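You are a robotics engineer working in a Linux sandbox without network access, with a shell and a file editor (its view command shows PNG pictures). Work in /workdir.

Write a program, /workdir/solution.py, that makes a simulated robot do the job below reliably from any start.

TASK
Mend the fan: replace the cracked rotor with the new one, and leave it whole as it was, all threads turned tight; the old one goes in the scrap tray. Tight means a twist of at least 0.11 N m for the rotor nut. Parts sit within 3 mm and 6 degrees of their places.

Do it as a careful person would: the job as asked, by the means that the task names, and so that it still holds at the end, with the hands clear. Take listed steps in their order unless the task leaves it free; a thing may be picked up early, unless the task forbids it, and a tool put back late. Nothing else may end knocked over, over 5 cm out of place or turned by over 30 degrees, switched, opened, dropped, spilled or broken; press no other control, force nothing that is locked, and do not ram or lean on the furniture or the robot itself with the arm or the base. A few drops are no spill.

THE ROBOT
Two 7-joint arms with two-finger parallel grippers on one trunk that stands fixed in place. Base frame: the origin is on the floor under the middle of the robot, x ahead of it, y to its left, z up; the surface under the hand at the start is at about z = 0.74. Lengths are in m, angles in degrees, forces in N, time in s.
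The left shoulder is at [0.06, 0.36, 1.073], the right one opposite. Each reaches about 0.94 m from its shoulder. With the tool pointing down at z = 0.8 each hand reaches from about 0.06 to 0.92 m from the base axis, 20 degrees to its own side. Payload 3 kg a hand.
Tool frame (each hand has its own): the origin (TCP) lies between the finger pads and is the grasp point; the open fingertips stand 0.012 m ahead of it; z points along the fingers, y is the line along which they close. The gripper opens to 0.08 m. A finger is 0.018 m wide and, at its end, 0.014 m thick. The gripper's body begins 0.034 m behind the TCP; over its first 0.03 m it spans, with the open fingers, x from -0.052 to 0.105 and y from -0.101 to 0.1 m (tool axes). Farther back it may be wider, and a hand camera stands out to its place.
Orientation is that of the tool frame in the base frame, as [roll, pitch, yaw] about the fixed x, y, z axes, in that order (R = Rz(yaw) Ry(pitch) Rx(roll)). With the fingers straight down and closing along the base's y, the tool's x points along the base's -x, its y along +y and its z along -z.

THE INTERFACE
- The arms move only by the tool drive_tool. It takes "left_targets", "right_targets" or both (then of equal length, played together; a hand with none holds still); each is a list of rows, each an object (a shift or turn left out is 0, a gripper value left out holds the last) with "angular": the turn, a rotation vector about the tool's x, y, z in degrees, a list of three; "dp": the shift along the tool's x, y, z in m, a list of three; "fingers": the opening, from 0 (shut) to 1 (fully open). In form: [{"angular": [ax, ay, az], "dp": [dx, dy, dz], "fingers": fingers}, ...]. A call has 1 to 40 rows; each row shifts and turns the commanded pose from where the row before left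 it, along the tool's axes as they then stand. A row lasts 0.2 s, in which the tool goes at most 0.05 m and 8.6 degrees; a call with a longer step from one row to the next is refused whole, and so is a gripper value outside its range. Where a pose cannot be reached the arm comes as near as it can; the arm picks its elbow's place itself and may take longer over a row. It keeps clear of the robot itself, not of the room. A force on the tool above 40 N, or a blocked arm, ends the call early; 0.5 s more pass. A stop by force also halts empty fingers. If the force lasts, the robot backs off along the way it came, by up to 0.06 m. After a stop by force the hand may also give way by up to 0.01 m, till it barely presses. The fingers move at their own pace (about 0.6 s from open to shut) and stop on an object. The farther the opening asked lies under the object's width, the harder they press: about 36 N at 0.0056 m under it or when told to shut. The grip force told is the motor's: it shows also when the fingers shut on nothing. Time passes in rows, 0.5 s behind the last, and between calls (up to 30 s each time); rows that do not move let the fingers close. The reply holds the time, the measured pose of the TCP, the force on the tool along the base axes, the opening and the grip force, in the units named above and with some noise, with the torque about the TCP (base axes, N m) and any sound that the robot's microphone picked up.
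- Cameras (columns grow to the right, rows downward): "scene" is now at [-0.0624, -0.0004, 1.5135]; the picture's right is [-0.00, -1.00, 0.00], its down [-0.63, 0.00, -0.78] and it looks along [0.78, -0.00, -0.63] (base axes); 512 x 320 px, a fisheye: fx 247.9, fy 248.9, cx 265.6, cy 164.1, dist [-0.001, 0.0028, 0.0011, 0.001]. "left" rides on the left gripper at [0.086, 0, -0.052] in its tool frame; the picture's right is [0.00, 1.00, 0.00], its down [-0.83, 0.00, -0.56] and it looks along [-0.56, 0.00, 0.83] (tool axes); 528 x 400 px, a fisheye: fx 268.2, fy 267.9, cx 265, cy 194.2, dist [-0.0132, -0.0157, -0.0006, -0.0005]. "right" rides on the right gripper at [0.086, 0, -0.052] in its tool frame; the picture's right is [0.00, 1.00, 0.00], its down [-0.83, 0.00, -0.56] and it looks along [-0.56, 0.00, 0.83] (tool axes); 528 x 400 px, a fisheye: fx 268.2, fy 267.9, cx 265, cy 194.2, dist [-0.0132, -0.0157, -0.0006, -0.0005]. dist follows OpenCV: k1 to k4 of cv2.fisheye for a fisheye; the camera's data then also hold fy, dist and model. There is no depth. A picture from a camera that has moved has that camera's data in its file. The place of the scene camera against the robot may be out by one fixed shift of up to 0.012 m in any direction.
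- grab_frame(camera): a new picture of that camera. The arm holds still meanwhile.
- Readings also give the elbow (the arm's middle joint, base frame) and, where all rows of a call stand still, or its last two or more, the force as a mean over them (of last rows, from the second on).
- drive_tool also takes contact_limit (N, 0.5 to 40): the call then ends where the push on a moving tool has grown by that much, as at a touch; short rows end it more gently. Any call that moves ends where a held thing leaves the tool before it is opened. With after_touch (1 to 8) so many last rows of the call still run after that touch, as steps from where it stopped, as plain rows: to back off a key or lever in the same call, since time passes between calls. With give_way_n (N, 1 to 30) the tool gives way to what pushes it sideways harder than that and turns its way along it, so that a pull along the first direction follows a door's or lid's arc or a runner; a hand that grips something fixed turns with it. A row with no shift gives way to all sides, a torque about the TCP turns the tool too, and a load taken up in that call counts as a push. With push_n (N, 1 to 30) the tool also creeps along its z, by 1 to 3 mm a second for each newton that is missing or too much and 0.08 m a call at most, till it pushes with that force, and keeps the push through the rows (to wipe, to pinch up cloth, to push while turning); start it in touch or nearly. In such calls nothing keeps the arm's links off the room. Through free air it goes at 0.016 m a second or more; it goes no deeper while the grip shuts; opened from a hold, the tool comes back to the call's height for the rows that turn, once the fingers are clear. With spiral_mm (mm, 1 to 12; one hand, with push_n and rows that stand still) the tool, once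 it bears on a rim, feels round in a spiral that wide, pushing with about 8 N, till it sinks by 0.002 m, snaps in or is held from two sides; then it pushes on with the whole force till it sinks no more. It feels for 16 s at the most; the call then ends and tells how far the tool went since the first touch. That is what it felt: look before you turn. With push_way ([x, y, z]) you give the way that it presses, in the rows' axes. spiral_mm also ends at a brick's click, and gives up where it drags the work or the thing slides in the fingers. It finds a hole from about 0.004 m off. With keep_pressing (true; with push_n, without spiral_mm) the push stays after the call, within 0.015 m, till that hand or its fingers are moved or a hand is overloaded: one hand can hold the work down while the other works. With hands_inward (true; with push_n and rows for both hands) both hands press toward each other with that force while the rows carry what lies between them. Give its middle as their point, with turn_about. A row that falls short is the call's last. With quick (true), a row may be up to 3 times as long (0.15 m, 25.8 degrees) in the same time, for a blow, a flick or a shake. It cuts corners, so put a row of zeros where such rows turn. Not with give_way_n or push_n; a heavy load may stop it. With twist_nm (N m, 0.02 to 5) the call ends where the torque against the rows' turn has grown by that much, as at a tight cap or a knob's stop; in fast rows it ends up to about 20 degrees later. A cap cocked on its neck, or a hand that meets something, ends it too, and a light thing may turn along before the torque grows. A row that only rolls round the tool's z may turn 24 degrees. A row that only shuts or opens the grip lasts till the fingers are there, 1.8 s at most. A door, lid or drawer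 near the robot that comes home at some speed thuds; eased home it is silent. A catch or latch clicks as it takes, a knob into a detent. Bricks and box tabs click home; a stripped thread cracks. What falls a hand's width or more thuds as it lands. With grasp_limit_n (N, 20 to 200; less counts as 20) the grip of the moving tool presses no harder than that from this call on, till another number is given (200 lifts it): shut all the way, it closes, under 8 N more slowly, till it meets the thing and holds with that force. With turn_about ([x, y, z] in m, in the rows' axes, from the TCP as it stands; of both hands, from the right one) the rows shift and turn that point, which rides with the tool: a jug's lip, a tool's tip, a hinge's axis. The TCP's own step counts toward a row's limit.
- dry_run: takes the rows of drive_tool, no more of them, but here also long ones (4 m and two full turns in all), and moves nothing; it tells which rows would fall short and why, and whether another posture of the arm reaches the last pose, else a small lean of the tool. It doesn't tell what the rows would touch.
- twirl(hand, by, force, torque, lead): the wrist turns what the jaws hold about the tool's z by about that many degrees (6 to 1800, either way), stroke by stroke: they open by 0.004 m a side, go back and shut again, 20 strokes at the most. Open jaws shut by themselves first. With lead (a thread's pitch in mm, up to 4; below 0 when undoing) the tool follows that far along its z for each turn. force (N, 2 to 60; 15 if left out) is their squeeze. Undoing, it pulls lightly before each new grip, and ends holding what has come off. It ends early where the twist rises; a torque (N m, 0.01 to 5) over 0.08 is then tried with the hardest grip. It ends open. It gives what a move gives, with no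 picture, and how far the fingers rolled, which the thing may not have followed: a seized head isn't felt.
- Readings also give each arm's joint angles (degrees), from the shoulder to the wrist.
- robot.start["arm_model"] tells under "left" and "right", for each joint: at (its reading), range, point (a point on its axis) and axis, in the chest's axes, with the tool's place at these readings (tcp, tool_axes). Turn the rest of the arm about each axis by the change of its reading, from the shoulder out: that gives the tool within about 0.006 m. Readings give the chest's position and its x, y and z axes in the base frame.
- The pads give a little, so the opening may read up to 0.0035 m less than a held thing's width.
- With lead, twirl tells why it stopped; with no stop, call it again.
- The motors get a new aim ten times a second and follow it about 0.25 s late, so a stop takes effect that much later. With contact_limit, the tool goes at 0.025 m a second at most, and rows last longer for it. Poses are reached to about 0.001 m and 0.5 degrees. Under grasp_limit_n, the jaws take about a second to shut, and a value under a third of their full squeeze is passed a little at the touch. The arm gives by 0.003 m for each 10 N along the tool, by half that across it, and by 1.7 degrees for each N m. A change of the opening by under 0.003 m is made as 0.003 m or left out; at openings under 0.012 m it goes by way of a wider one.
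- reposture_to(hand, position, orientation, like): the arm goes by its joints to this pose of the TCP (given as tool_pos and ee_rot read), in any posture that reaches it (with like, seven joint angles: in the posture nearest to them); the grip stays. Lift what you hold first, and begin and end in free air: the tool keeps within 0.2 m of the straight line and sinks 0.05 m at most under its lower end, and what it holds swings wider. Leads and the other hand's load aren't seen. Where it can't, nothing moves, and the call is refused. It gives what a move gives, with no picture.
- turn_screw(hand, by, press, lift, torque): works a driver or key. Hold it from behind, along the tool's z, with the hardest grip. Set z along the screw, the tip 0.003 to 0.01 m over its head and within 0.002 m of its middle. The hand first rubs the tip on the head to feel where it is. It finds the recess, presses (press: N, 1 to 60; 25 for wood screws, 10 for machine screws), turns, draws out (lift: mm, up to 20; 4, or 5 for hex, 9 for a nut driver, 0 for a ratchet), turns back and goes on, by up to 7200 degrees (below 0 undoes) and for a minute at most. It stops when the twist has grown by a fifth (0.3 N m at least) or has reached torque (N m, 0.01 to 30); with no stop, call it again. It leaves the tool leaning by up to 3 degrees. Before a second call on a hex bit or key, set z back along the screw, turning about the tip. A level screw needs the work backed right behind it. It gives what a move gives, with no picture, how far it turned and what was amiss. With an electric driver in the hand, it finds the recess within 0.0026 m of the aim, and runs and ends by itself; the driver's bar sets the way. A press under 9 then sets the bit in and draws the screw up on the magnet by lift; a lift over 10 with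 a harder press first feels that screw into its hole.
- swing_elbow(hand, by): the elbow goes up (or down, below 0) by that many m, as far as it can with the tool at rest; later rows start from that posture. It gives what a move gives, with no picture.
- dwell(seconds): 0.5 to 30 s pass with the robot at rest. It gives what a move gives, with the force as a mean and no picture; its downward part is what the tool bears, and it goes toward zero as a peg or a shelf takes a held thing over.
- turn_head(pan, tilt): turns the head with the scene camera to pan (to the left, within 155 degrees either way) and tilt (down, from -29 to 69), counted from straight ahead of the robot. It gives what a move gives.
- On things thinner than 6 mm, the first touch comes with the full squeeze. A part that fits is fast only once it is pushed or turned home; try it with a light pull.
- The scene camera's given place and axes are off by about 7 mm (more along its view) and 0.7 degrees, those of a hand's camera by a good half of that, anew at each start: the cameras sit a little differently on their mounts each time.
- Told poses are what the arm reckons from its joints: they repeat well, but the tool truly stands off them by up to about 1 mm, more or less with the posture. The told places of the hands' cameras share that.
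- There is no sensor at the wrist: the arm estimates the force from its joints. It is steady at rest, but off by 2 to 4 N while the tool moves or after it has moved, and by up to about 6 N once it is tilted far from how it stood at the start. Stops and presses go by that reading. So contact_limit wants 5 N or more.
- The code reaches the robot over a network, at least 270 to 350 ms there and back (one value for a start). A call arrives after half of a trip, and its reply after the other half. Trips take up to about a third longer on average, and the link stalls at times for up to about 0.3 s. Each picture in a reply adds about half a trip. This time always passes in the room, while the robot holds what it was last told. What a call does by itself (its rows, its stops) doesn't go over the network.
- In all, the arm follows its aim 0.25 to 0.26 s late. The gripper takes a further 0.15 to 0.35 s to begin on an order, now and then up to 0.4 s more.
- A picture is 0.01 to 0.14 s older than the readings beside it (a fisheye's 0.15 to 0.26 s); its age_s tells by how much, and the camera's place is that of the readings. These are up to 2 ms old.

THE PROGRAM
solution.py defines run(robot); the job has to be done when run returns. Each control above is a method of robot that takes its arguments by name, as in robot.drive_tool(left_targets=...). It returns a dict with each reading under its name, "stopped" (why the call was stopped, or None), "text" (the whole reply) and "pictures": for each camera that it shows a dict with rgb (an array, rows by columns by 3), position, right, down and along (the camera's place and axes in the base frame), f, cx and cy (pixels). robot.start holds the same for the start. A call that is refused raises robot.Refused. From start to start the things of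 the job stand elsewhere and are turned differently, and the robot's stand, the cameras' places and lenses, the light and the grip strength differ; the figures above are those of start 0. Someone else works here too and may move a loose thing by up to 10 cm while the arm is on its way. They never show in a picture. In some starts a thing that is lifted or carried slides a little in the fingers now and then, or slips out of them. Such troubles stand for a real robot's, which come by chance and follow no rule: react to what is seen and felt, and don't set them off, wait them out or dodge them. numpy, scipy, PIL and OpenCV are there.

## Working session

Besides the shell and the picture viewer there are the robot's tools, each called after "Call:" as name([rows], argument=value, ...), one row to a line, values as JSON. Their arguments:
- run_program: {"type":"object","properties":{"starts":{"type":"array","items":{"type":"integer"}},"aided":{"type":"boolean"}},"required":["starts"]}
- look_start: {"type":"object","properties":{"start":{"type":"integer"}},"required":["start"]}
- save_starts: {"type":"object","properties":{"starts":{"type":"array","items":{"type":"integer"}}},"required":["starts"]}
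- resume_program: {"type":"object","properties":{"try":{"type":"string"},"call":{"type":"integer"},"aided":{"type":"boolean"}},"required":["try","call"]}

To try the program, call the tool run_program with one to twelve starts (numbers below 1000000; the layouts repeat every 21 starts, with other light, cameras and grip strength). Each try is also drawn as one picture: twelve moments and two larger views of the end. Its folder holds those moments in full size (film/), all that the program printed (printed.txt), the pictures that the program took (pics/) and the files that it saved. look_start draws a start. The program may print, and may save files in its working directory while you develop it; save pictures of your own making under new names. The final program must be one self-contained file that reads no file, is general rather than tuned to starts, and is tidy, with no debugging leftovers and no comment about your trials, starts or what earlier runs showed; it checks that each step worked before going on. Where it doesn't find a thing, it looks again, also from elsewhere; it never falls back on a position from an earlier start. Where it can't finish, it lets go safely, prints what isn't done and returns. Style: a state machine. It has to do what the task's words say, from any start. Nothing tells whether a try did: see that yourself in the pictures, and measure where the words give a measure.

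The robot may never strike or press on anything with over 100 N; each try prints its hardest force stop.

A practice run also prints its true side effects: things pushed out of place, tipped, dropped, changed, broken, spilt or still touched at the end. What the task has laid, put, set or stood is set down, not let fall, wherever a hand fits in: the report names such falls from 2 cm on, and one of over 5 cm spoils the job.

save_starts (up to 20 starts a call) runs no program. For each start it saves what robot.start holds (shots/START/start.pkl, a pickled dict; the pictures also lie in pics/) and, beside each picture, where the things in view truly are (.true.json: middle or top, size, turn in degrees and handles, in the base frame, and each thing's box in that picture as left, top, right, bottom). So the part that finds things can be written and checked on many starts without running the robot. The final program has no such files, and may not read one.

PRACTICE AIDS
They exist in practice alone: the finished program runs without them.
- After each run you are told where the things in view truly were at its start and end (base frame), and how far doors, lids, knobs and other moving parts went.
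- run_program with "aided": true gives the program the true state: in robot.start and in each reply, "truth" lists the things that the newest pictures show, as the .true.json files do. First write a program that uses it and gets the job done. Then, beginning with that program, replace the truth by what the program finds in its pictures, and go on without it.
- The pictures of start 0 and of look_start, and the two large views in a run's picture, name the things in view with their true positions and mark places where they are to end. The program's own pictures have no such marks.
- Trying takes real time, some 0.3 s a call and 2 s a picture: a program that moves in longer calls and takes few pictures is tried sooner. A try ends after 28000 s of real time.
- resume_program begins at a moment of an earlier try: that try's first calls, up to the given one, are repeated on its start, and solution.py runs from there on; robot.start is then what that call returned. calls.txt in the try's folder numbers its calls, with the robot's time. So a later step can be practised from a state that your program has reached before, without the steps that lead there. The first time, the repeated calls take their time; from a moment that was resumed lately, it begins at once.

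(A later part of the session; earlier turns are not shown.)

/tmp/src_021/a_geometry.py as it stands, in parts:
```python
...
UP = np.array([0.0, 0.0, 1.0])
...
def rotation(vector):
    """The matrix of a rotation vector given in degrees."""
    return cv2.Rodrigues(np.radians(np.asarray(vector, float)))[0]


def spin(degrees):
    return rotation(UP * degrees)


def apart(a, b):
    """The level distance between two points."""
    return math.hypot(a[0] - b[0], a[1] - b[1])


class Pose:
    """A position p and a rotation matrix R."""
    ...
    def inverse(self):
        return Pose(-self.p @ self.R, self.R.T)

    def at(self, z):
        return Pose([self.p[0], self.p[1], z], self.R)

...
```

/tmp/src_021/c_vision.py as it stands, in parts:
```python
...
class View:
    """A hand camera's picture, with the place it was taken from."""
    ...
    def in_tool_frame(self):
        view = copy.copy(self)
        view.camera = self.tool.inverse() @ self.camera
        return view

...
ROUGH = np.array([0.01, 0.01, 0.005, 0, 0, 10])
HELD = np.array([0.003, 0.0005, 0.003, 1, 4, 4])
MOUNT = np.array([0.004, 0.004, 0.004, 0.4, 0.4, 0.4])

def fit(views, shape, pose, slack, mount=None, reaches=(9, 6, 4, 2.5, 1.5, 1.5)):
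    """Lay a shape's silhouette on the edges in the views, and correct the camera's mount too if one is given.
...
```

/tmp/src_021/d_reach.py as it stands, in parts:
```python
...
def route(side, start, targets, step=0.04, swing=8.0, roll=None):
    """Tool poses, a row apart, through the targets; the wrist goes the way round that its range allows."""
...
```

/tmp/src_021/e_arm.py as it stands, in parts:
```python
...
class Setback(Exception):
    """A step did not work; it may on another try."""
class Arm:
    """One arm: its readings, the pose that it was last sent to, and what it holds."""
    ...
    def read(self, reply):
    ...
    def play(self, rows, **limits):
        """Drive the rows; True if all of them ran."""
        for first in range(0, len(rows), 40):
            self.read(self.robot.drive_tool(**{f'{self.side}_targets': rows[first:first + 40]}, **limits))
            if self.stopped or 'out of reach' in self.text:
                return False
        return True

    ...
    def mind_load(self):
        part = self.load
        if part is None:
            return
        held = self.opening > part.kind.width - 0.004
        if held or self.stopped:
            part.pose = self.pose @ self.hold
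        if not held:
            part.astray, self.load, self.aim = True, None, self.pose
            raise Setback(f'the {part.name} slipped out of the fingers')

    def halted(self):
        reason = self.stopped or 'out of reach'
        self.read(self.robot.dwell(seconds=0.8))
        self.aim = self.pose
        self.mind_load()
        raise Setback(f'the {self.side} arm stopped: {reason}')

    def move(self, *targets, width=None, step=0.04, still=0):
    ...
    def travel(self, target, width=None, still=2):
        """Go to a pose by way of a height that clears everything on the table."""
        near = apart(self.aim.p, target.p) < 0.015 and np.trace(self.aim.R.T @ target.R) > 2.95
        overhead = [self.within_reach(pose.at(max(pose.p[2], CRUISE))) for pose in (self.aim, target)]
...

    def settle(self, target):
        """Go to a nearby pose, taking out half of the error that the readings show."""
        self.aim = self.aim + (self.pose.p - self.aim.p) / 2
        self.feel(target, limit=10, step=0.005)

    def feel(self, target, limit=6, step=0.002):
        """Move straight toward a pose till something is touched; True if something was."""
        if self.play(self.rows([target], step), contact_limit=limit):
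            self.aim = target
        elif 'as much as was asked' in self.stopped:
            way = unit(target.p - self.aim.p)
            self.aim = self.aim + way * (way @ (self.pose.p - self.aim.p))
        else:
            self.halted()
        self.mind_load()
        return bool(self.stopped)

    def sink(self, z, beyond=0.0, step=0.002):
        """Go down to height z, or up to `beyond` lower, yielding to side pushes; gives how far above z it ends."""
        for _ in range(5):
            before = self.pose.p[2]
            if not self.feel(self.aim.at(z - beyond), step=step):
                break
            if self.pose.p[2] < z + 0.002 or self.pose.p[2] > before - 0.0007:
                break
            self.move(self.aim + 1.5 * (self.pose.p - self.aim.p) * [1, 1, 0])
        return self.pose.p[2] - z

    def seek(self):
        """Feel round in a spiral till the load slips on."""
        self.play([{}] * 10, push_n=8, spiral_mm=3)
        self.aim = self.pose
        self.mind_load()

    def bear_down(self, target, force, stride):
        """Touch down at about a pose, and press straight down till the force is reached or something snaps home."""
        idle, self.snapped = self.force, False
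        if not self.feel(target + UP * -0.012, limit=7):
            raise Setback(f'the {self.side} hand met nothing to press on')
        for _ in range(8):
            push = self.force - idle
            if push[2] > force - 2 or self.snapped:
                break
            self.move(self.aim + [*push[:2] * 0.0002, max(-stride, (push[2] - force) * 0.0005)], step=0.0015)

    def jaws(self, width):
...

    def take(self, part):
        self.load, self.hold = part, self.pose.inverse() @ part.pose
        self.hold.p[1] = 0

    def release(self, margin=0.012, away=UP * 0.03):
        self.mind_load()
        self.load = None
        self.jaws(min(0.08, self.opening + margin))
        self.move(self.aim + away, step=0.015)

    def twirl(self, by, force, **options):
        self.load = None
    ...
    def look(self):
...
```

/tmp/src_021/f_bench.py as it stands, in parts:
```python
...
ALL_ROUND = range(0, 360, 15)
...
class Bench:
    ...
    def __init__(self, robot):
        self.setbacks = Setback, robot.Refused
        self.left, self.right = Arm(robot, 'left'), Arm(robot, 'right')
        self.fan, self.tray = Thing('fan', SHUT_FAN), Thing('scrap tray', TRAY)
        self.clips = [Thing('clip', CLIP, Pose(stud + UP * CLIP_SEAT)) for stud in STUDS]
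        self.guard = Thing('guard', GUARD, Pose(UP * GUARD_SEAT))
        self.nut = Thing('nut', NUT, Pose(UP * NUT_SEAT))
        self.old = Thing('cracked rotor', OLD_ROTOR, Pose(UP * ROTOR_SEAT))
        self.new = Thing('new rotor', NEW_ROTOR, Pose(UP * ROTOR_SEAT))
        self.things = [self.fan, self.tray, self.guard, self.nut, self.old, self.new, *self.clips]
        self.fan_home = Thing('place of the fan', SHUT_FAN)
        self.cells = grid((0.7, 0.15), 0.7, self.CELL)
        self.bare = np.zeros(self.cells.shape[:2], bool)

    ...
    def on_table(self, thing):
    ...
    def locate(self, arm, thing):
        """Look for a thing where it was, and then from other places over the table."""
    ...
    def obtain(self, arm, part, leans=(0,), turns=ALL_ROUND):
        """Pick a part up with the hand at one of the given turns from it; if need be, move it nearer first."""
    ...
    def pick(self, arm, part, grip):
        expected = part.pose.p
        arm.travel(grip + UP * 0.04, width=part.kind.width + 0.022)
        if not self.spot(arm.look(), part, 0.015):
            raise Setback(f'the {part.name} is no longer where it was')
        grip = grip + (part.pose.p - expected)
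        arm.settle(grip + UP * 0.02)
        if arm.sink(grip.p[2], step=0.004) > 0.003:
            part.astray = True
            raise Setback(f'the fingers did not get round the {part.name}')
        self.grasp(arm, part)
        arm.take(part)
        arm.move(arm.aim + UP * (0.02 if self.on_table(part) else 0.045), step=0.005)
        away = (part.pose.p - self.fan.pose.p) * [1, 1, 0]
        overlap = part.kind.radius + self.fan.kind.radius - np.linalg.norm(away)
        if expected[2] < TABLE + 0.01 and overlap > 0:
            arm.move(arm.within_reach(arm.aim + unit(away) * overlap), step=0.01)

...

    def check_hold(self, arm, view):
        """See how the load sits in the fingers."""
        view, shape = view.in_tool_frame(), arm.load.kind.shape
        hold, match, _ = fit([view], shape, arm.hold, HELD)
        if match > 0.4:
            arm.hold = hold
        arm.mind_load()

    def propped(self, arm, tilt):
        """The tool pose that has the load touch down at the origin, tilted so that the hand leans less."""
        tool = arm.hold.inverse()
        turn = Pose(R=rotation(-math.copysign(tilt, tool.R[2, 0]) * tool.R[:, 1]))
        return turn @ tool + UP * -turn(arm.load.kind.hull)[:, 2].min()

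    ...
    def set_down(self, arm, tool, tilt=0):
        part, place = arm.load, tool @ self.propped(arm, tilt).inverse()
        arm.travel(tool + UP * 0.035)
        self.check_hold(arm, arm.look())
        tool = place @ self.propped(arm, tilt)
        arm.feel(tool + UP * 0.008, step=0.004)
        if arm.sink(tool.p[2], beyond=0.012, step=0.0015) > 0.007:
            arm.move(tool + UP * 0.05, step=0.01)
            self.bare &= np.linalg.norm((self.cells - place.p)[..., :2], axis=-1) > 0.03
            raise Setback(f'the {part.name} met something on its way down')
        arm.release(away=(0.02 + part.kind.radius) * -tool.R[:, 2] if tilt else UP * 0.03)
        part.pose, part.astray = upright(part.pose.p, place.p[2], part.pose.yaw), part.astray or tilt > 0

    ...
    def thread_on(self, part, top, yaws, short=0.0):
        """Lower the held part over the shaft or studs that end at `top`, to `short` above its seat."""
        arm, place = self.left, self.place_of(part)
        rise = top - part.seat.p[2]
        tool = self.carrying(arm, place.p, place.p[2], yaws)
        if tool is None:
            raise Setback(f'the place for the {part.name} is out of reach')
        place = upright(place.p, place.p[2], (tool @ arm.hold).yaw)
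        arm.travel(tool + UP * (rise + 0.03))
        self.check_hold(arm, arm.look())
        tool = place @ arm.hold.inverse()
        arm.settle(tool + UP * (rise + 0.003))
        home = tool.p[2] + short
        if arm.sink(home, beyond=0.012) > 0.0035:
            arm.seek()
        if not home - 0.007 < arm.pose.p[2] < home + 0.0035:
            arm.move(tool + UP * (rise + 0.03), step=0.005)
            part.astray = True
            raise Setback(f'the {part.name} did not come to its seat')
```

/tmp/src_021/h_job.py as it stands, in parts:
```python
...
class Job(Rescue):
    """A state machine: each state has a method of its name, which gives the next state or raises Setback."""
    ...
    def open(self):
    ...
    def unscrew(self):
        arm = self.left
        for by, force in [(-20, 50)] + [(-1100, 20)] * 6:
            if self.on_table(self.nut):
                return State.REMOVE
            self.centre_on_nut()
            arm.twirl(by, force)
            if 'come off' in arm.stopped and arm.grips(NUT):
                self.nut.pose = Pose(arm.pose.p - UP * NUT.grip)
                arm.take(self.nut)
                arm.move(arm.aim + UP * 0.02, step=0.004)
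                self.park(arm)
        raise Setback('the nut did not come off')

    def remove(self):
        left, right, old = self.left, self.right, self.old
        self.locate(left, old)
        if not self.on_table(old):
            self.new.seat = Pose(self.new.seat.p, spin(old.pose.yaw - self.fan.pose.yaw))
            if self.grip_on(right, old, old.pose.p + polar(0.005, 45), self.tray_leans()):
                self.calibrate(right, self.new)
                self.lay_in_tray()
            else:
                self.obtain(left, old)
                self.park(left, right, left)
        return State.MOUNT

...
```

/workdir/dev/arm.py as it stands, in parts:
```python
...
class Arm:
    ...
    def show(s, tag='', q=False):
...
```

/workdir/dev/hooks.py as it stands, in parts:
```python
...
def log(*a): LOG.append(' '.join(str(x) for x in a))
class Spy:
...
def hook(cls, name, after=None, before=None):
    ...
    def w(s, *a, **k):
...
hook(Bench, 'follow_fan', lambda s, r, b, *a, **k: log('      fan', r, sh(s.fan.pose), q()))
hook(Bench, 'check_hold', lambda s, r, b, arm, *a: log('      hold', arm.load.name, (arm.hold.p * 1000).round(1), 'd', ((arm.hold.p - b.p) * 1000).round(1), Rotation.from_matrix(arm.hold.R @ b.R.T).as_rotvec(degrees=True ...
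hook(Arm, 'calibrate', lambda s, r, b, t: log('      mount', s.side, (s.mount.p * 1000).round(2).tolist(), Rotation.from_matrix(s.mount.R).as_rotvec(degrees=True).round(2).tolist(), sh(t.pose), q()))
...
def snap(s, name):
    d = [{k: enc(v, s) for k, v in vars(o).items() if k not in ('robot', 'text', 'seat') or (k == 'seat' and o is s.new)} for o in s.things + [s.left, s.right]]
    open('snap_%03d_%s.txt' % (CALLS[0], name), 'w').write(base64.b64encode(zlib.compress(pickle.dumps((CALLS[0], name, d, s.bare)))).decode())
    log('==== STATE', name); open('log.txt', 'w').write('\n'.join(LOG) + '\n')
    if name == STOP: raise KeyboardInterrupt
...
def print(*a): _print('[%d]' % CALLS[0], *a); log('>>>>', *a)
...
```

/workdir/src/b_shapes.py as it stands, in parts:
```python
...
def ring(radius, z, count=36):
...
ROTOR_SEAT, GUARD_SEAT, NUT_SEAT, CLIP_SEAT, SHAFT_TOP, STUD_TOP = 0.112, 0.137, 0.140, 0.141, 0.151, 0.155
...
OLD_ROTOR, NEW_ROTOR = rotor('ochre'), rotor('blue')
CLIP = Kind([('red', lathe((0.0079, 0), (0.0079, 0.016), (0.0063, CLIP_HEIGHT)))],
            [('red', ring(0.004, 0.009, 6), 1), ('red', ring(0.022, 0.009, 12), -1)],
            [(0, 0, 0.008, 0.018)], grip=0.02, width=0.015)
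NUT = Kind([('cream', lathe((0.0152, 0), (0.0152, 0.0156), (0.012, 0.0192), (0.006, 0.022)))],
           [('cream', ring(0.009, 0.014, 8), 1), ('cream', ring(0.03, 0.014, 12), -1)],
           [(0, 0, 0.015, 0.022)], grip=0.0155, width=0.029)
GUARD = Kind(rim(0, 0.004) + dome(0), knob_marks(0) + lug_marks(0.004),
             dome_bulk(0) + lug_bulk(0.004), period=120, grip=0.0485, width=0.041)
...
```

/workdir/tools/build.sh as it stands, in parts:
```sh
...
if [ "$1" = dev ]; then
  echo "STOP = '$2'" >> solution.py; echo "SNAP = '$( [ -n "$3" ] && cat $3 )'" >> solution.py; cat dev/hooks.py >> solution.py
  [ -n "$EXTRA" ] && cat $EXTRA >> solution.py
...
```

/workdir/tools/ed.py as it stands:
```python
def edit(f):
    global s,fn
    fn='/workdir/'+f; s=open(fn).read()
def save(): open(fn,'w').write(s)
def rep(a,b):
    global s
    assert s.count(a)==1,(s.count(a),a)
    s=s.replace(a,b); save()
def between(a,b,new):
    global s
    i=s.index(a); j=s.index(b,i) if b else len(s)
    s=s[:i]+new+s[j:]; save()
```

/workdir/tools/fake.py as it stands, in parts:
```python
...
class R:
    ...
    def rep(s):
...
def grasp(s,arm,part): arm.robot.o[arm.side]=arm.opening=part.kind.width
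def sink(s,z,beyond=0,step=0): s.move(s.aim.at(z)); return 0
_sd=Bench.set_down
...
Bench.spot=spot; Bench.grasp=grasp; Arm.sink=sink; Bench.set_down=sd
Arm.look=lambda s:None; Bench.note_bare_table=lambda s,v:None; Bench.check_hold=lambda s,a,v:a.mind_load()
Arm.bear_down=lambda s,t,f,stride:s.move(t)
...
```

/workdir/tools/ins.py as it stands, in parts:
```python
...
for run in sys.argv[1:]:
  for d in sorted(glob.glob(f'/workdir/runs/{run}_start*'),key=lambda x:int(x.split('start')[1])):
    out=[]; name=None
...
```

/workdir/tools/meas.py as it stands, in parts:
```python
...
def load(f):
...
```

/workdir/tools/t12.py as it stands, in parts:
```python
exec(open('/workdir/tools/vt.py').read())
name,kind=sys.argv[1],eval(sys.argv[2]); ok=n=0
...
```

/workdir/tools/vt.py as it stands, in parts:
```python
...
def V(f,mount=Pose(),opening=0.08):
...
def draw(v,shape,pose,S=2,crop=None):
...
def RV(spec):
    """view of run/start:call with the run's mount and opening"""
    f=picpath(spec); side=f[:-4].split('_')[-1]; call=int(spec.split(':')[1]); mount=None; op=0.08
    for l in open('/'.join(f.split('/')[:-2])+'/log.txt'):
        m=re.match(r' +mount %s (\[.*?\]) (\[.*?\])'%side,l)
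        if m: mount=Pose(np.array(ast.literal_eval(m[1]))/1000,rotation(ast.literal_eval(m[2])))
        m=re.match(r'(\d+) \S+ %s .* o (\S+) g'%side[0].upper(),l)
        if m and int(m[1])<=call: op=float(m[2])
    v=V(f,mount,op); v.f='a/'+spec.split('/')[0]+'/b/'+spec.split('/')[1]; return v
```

```bash
cd /workdir && python3 - <<'E'
exec(open('tools/ed.py').read())
edit('src/e_arm.py')
between('        held = self.opening > part.kind.width - 0.004','            part.astray, self.load','''        part.pose = self.pose @ self.hold
        if self.opening < part.kind.width - 0.004:
''')
between('    def settle(self','    def feel(self','''    def settle(self, target):
        """Go to a nearby pose, taking out the level error that the readings show."""
        for _ in range(4):
            self.aim = self.aim + 0.6 * (self.pose.p - self.aim.p)
            self.feel(target, limit=10, step=0.005)
            if apart(self.pose.p, target.p) < 0.0006:
                break

''')
rep("def sink(self, z, beyond=0.0, step=0.002):","def sink(self, z, beyond=0.0, limit=6, step=0.002):")
rep("self.feel(self.aim.at(z - beyond), step=step)","self.feel(self.aim.at(z - beyond), limit, step)")
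between('    def seek(self):','    def bear_down(','')
rep('''    def take(self, part):
        self.load, self.hold = part, self.pose.inverse() @ part.pose
        self.hold.p[1] = 0
''','''    def take(self, part):
        self.load, self.hold = part, self.pose.inverse() @ part.pose
        self.hold.p[1] = 0

    def check_hold(self, slack=SLID):
        """See how the load sits in the fingers."""
        hold, match, _ = fit([self.look().in_tool_frame()], self.load.kind.shape, self.hold, slack)
        if match > 0.4:
            self.hold = hold
        self.mind_load()
''')
edit('src/c_vision.py')
rep("HELD = np.array([0.003, 0.0005, 0.003, 1, 4, 4])\n","GRIPPED = np.array([0.003, 0.0005, 0.0002, 0.3, 0.3, 4])\nSLID = np.array([0.0003, 0.0003, 0.003, 1, 1.5, 4])\n")
edit('src/f_bench.py')
between('    def check_hold(self','    def propped(','')
rep('''        arm.take(part)
        arm.move(arm.aim + UP * (0.02''','''        arm.take(part)
        arm.check_hold(GRIPPED)
        arm.move(arm.aim + UP * (0.02''')
rep('''        self.check_hold(arm, arm.look())
        tool = place @ self.propped''','''        arm.check_hold()
        tool = place @ self.propped''')
between('        arm.travel(tool + UP * (rise + 0.03))',None,'''        arm.travel(tool + UP * (rise + 0.03))
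        for offset in (np.zeros(3), *ring(0.0016, 0, 6)):
            arm.check_hold()
            tool = place @ arm.hold.inverse() + offset
            arm.settle(tool + UP * (rise + 0.003))
            home, started = tool.p[2] + short, rise - short - 0.0014
            above = arm.sink(home, beyond=0.012)
            if 0.003 < above < started:
                above = arm.sink(home, beyond=0.012, limit=13, step=0.0015)
            if -0.007 < above < min(0.0035, started):
                return
            arm.move(tool + UP * (rise + 0.03), step=0.005, still=2)
        part.astray = True
        raise Setback(f'the {part.name} did not come to its seat')


''')
edit('src/g_rescue.py')
rep("self.check_hold(arm, arm.look())","arm.check_hold(GRIPPED + SLID)")
edit('src/h_job.py')
rep("self.new.seat = Pose(self.new.seat.p,","old.seat = self.new.seat = Pose(old.seat.p,")
rep('''        if self.on_table(self.nut):
            self.obtain(arm, self.nut)
            self.thread_on(self.nut, SHAFT_TOP, ALL_ROUND, short=0.0065)''','''        if self.on_table(self.nut):
            self.locate(arm, self.fan)
            self.obtain(arm, self.nut)
            self.thread_on(self.nut, SHAFT_TOP, ALL_ROUND, short=0.0078)''')
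edit('dev/hooks.py')
rep("hook(Bench, 'check_hold', lambda s, r, b, arm, *a:","hook(Arm, 'check_hold', lambda arm, r, b, *a:")
rep("lambda s, arm, *a: arm.hold)","lambda arm, *a: arm.hold)")
rep("(k == 'seat' and o is s.new)","(k == 'seat' and o in (s.new, s.old))")
edit('tools/fake.py')
rep("Bench.check_hold=lambda s,a,v:a.mind_load()","Arm.check_hold=lambda a,v=0:a.mind_load()")
rep("def sink(s,z,beyond=0,step=0)","def sink(s,z,beyond=0,limit=6,step=0)")
E
cat > tools/t13.py <<'E'
exec(open('/workdir/tools/vt.py').read())
# re-fit recorded in-hand pictures with the SLID slack
K={'clip':CLIP,'nut':NUT,'guard':GUARD,'new rotor':NEW_ROTOR,'cracked rotor':OLD_ROTOR}
for s in sys.argv[1:]:
    L=open(glob.glob('/workdir/runs/'+s.split(':')[0].replace('/','_start'))[0]+'/log.txt').read().split('\n')
    i=[k for k,l in enumerate(L) if l.startswith(s.split(':')[1]+' grab')][0]
    l=[x for x in L[i:i+3] if ' hold ' in x][0]
    m=re.match(r' +hold (.*?) \[(.*?)\] d \[(.*?)\] \[(.*?)\] \[.*?\] yaw (\S+)',l); h,d,r=(np.array(m[k].split(),float) for k in (2,3,4))
    v=RV(s); R=rotation(-r)@v.tool.R.T@spin(float(m[5])); h0=Pose((h-d)/1000,R)
    p,q,_=fit([v.in_tool_frame()],K[m[1]].shape,h0,SLID)
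    print(s,m[1],'was',d,r,'now',((p.p-h0.p)*1000).round(1),Rotation.from_matrix(p.R@R.T).as_rotvec(degrees=True).round(1),'q %.2f'%q)
E
python3 tools/t13.py 020/36:275 020/5:235 020/34:258 020/5:217 021/105:263 020/5:158 021/104:243 020/6:146 019/5:132 021/108:191; tools/build.sh && python3 tools/fake.py 0 4 6 2>&1 | cut -c1-260 | head
```

```text
020/36:275 clip was [-0.6 -0.2  2.3] [-0.1  0.1 -0. ] now [-0.   0.  -0.1] [ 0.  0. -0.] q 0.57
020/5:235 clip was [0.8 0.2 2.4] [ 0.1 -0.5  0. ] now [-0.   0.   1.3] [0.  0.1 0. ] q 0.96
020/34:258 guard was [0.2 0.3 4.2] [-0.3 -0.2  3.7] now [-0.7  0.1  3.5] [-0.2 -0.4  3.8] q 0.86
020/5:217 guard was [-0.1  0.   3.8] [ 0.2 -0.5  3.1] now [-0.8  0.3  3.1] [ 0.5 -1.   3. ] q 0.90
021/105:263 guard was [1.  0.2 3.3] [-0.3 -0.4  2.2] now [-0.2 -0.1  2.9] [-0.7 -0.9  2.2] q 0.86
020/5:158 new rotor was [ 1.3 -0.  -0.1] [ 0.6 -0.4  3.5] now [-0.1  0.2 -0.6] [ 1.2 -0.8  3.6] q 0.82
021/104:243 new rotor was [-0.  -0.6  0.2] [ 0.8  0.2 -3.5] now [ 0.3 -0.2 -1.2] [ 2.   0.  -3.1] q 0.62
020/6:146 cracked rotor was [-1.8  0.4  1.6] [ 1.  -1.2  2.3] now [-0.1  0.   1.1] [ 1.  -1.3  2. ] q 0.47
019/5:132 nut was [1.  0.  2.7] [ 0.  -1.8  0. ] now [0.1 0.1 2. ] [ 0.1 -0.9  0. ] q 0.89
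021/108:191 nut was [ 0.1  0.  -2. ] [-0.  -0.4 -0. ] now [-0.   0.  -2.2] [0.1 0.2 0. ] q 0.49
1516 solution.py
0 [0.71 0.15] [0.751, -0.03, 0.754]
   r new rotor [-0.11 -0.22] ;   l clip [-0.03  0.24] ;   l clip [-0.09  0.24] ;   l clip [-0.03  0.3 ] ;   l guard [-0.05  0.44] ;   l nut [-0.09  0.3 ] ;   r cracked rotor [ 0.1 -0.4] ;The fan is mended and the cracked rotor is in the tray.
   calls 184 rows 1408 cpu 12
4 [0.71 0.25] [0.896, 0.136, 0.754]
   l new rotor [-0.09 -0.18] ;   l clip [-0.05  0.26] ;   l clip [-0.03  0.2 ] ;   l clip [0.01 0.26] ;   l guard [-0.05  0.44] ;   l nut [-0.11  0.26] ;   l cracked rotor [-0.11 -0.34] ;   r cracked rotor [ 0.09 -0.4 ] ;The fan is mended and the cracked rotor
   calls 204 rows 1503 cpu 11
6 [0.76 0.1 ] [0.695, -0.092, 0.754]
   l clip [-0.04  0.25] ;   l clip [0.02 0.25] ;   l clip [-0.04  0.19] ;   l guard [-0.04  0.43] ;   l nut [-0.1   0.25] ;   r cracked rotor [ 0.09 -0.4 ] ;The fan is mended and the cracked rotor is in the tray.
   calls 173 rows 1480 cpu 10
```

```bash
cd /workdir && python3 - <<'E'
exec(open('tools/ed.py').read())
edit('tools/vt.py')
rep("op=float(m[2])\n","op=float(m[2]); w=l.split(); tool=Pose(eval(w[4]),Rotation.from_euler('xyz',eval(w[5]),degrees=True).as_matrix())\n")
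rep("    v=V(f,mount,op); ","    v=V(f,mount,op); v=View(v.picture,tool,op,mount); ")
edit('tools/t13.py')
rep("for s in sys.argv[1:]:","ims=[]\nfor s in sys.argv[1:]:")
s+="    ims+=[draw(v.in_tool_frame(),K[m[1]].shape,p,4,260)]\nsheet(ims,5)\n"; save()
E
python3 tools/t13.py 020/36:275 020/5:235 020/34:258 020/5:217 021/105:263 020/5:158 021/104:243 020/6:146 019/5:132 021/108:191; ls runs/020_start36/pics/*.png | wc -l; grep -c grab_frame runs/020_start36/calls.txt
```

```text
020/36:275 clip was [-0.6 -0.2  2.3] [-0.1  0.1 -0. ] now [-0.  -0.1  1.8] [-0.1  0.1 -0. ] q 0.91
020/5:235 clip was [0.8 0.2 2.4] [ 0.1 -0.5  0. ] now [0.  0.1 3. ] [ 0.1 -0.2  0. ] q 0.96
020/34:258 guard was [0.2 0.3 4.2] [-0.3 -0.2  3.7] now [0.2 0.2 4.2] [-0.4 -0.5  3.8] q 0.81
020/5:217 guard was [-0.1  0.   3.8] [ 0.2 -0.5  3.1] now [-0.1  0.   3.8] [ 0.5 -0.9  3.1] q 0.87
021/105:263 guard was [1.  0.2 3.3] [-0.3 -0.4  2.2] now [1.  0.2 3.4] [-0.6 -0.8  2.2] q 0.87
020/5:158 new rotor was [ 1.3 -0.  -0.1] [ 0.6 -0.4  3.5] now [ 0.6 -0.   0.5] [ 0.5 -1.3  2.2] q 0.63
021/104:243 new rotor was [-0.  -0.6  0.2] [ 0.8  0.2 -3.5] now [ 0.1 -0.1 -0.4] [ 0.7  0.1 -4.1] q 0.52
020/6:146 cracked rotor was [-1.8  0.4  1.6] [ 1.  -1.2  2.3] now [-0.2 -0.   0.7] [ 0.9 -1.3  1.9] q 0.50
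019/5:132 nut was [1.  0.  2.7] [ 0.  -1.8  0. ] now [ 0.  -0.   3.1] [-0.  -0.3  0. ] q 0.38
021/108:191 nut was [ 0.1  0.  -2. ] [-0.  -0.4 -0. ] now [ 0.  -0.  -1.9] [-0.  -0.4 -0. ] q 0.64
122
119
```

View /workdir/view/a.png

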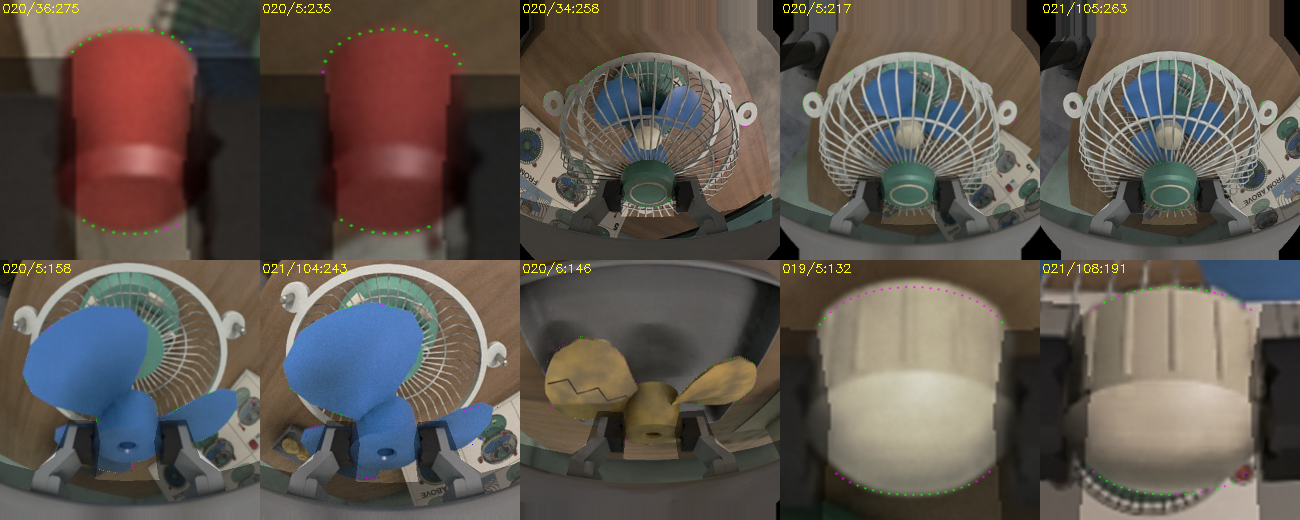

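```bash
cd /workdir && python3 - <<'E'
exec(open('tools/ed.py').read())
edit('src/c_vision.py')
rep("SLID = np.array([0.0003, 0.0003, 0.003, 1, 1.5, 4])","SLID = np.array([0.0004, 0.0004, 0.003, 1, 1.5, 4])")
edit('src/e_arm.py')
rep("slack=SLID","slack=GRIPPED + SLID")
edit('src/g_rescue.py')
rep("arm.check_hold(GRIPPED + SLID)","arm.check_hold()")
edit('src/f_bench.py')
rep("            arm.check_hold()\n            tool = place @ arm.hold","            arm.check_hold(SLID)\n            tool = place @ arm.hold")
E
cat > tools/mkdrop.py <<'E'
# mkdrop.py start:name:in|out:dist:zmin ... -> dev/drop.py
import sys,pickle
T={}
for a in sys.argv[1:]:
    n,name,way,d,z=a.split(':'); s=pickle.load(open(f'/workdir/shots/{n}/start.pkl','rb'))
    T[tuple(s['left_tool_pos'])+tuple(s['right_tool_pos'])]=(name,way,float(d),float(z))
open('/workdir/dev/drop.py','w').write('DROPS = %r\n'%T+'''
_init, _move = Job.__init__, Arm.move
def __init__(s, robot):
    global JOB, DROP
    _init(s, robot); JOB = s
    DROP = DROPS[min(DROPS, key=lambda k: np.linalg.norm(np.array(k) - [*robot.start['left_tool_pos'], *robot.start['right_tool_pos']]))]
def move(s, *targets, width=None, step=0.04, still=0):
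    global DROP
    if DROP and s.load and s.load.name.startswith(DROP[0]):
        poses = [s.aim] + route(s.side, s.aim, targets, 0.005, roll=s.roll)
        ds = [apart(p.p, JOB.fan.pose.p) for p in poses]
        for i, p in enumerate(poses):
            if p.p[2] >= DROP[3] and (ds[i] >= DROP[2] if DROP[1] == 'out' else ds[0] > 0.14 and ds[i] <= DROP[2]):
                print('DROP', DROP); DROP = None
                _move(s, *poses[i::-8][::-1], step=step)
                s.play([{'fingers': min(1, (s.opening + 0.008) / 0.08)}]); s.jaws(0); s.halted()
    return _move(s, *targets, width=width, step=step, still=still)
Job.__init__, Arm.move = __init__, move
''')
E
python3 tools/mkdrop.py 0:nut:out:0:0.935 1:nut:out:0.04:0.9 2:nut:out:0.08:0.9 3:nut:out:0.16:0.9 5:nut:in:0.05:0.9 6:cr:out:0:0.96 7:cr:out:0.04:0.9 8:new:in:0.08:0.9 9:guard:out:0.04:0.9 10:guard:in:0.1:0.9 11:clip:in:0.06:0.9 12:clip:out:0:0.96 && EXTRA=dev/drop.py tools/build.sh dev && rm -rf /tmp/src_022 && cp -r src /tmp/src_022
```

```text
1612 solution.py
```

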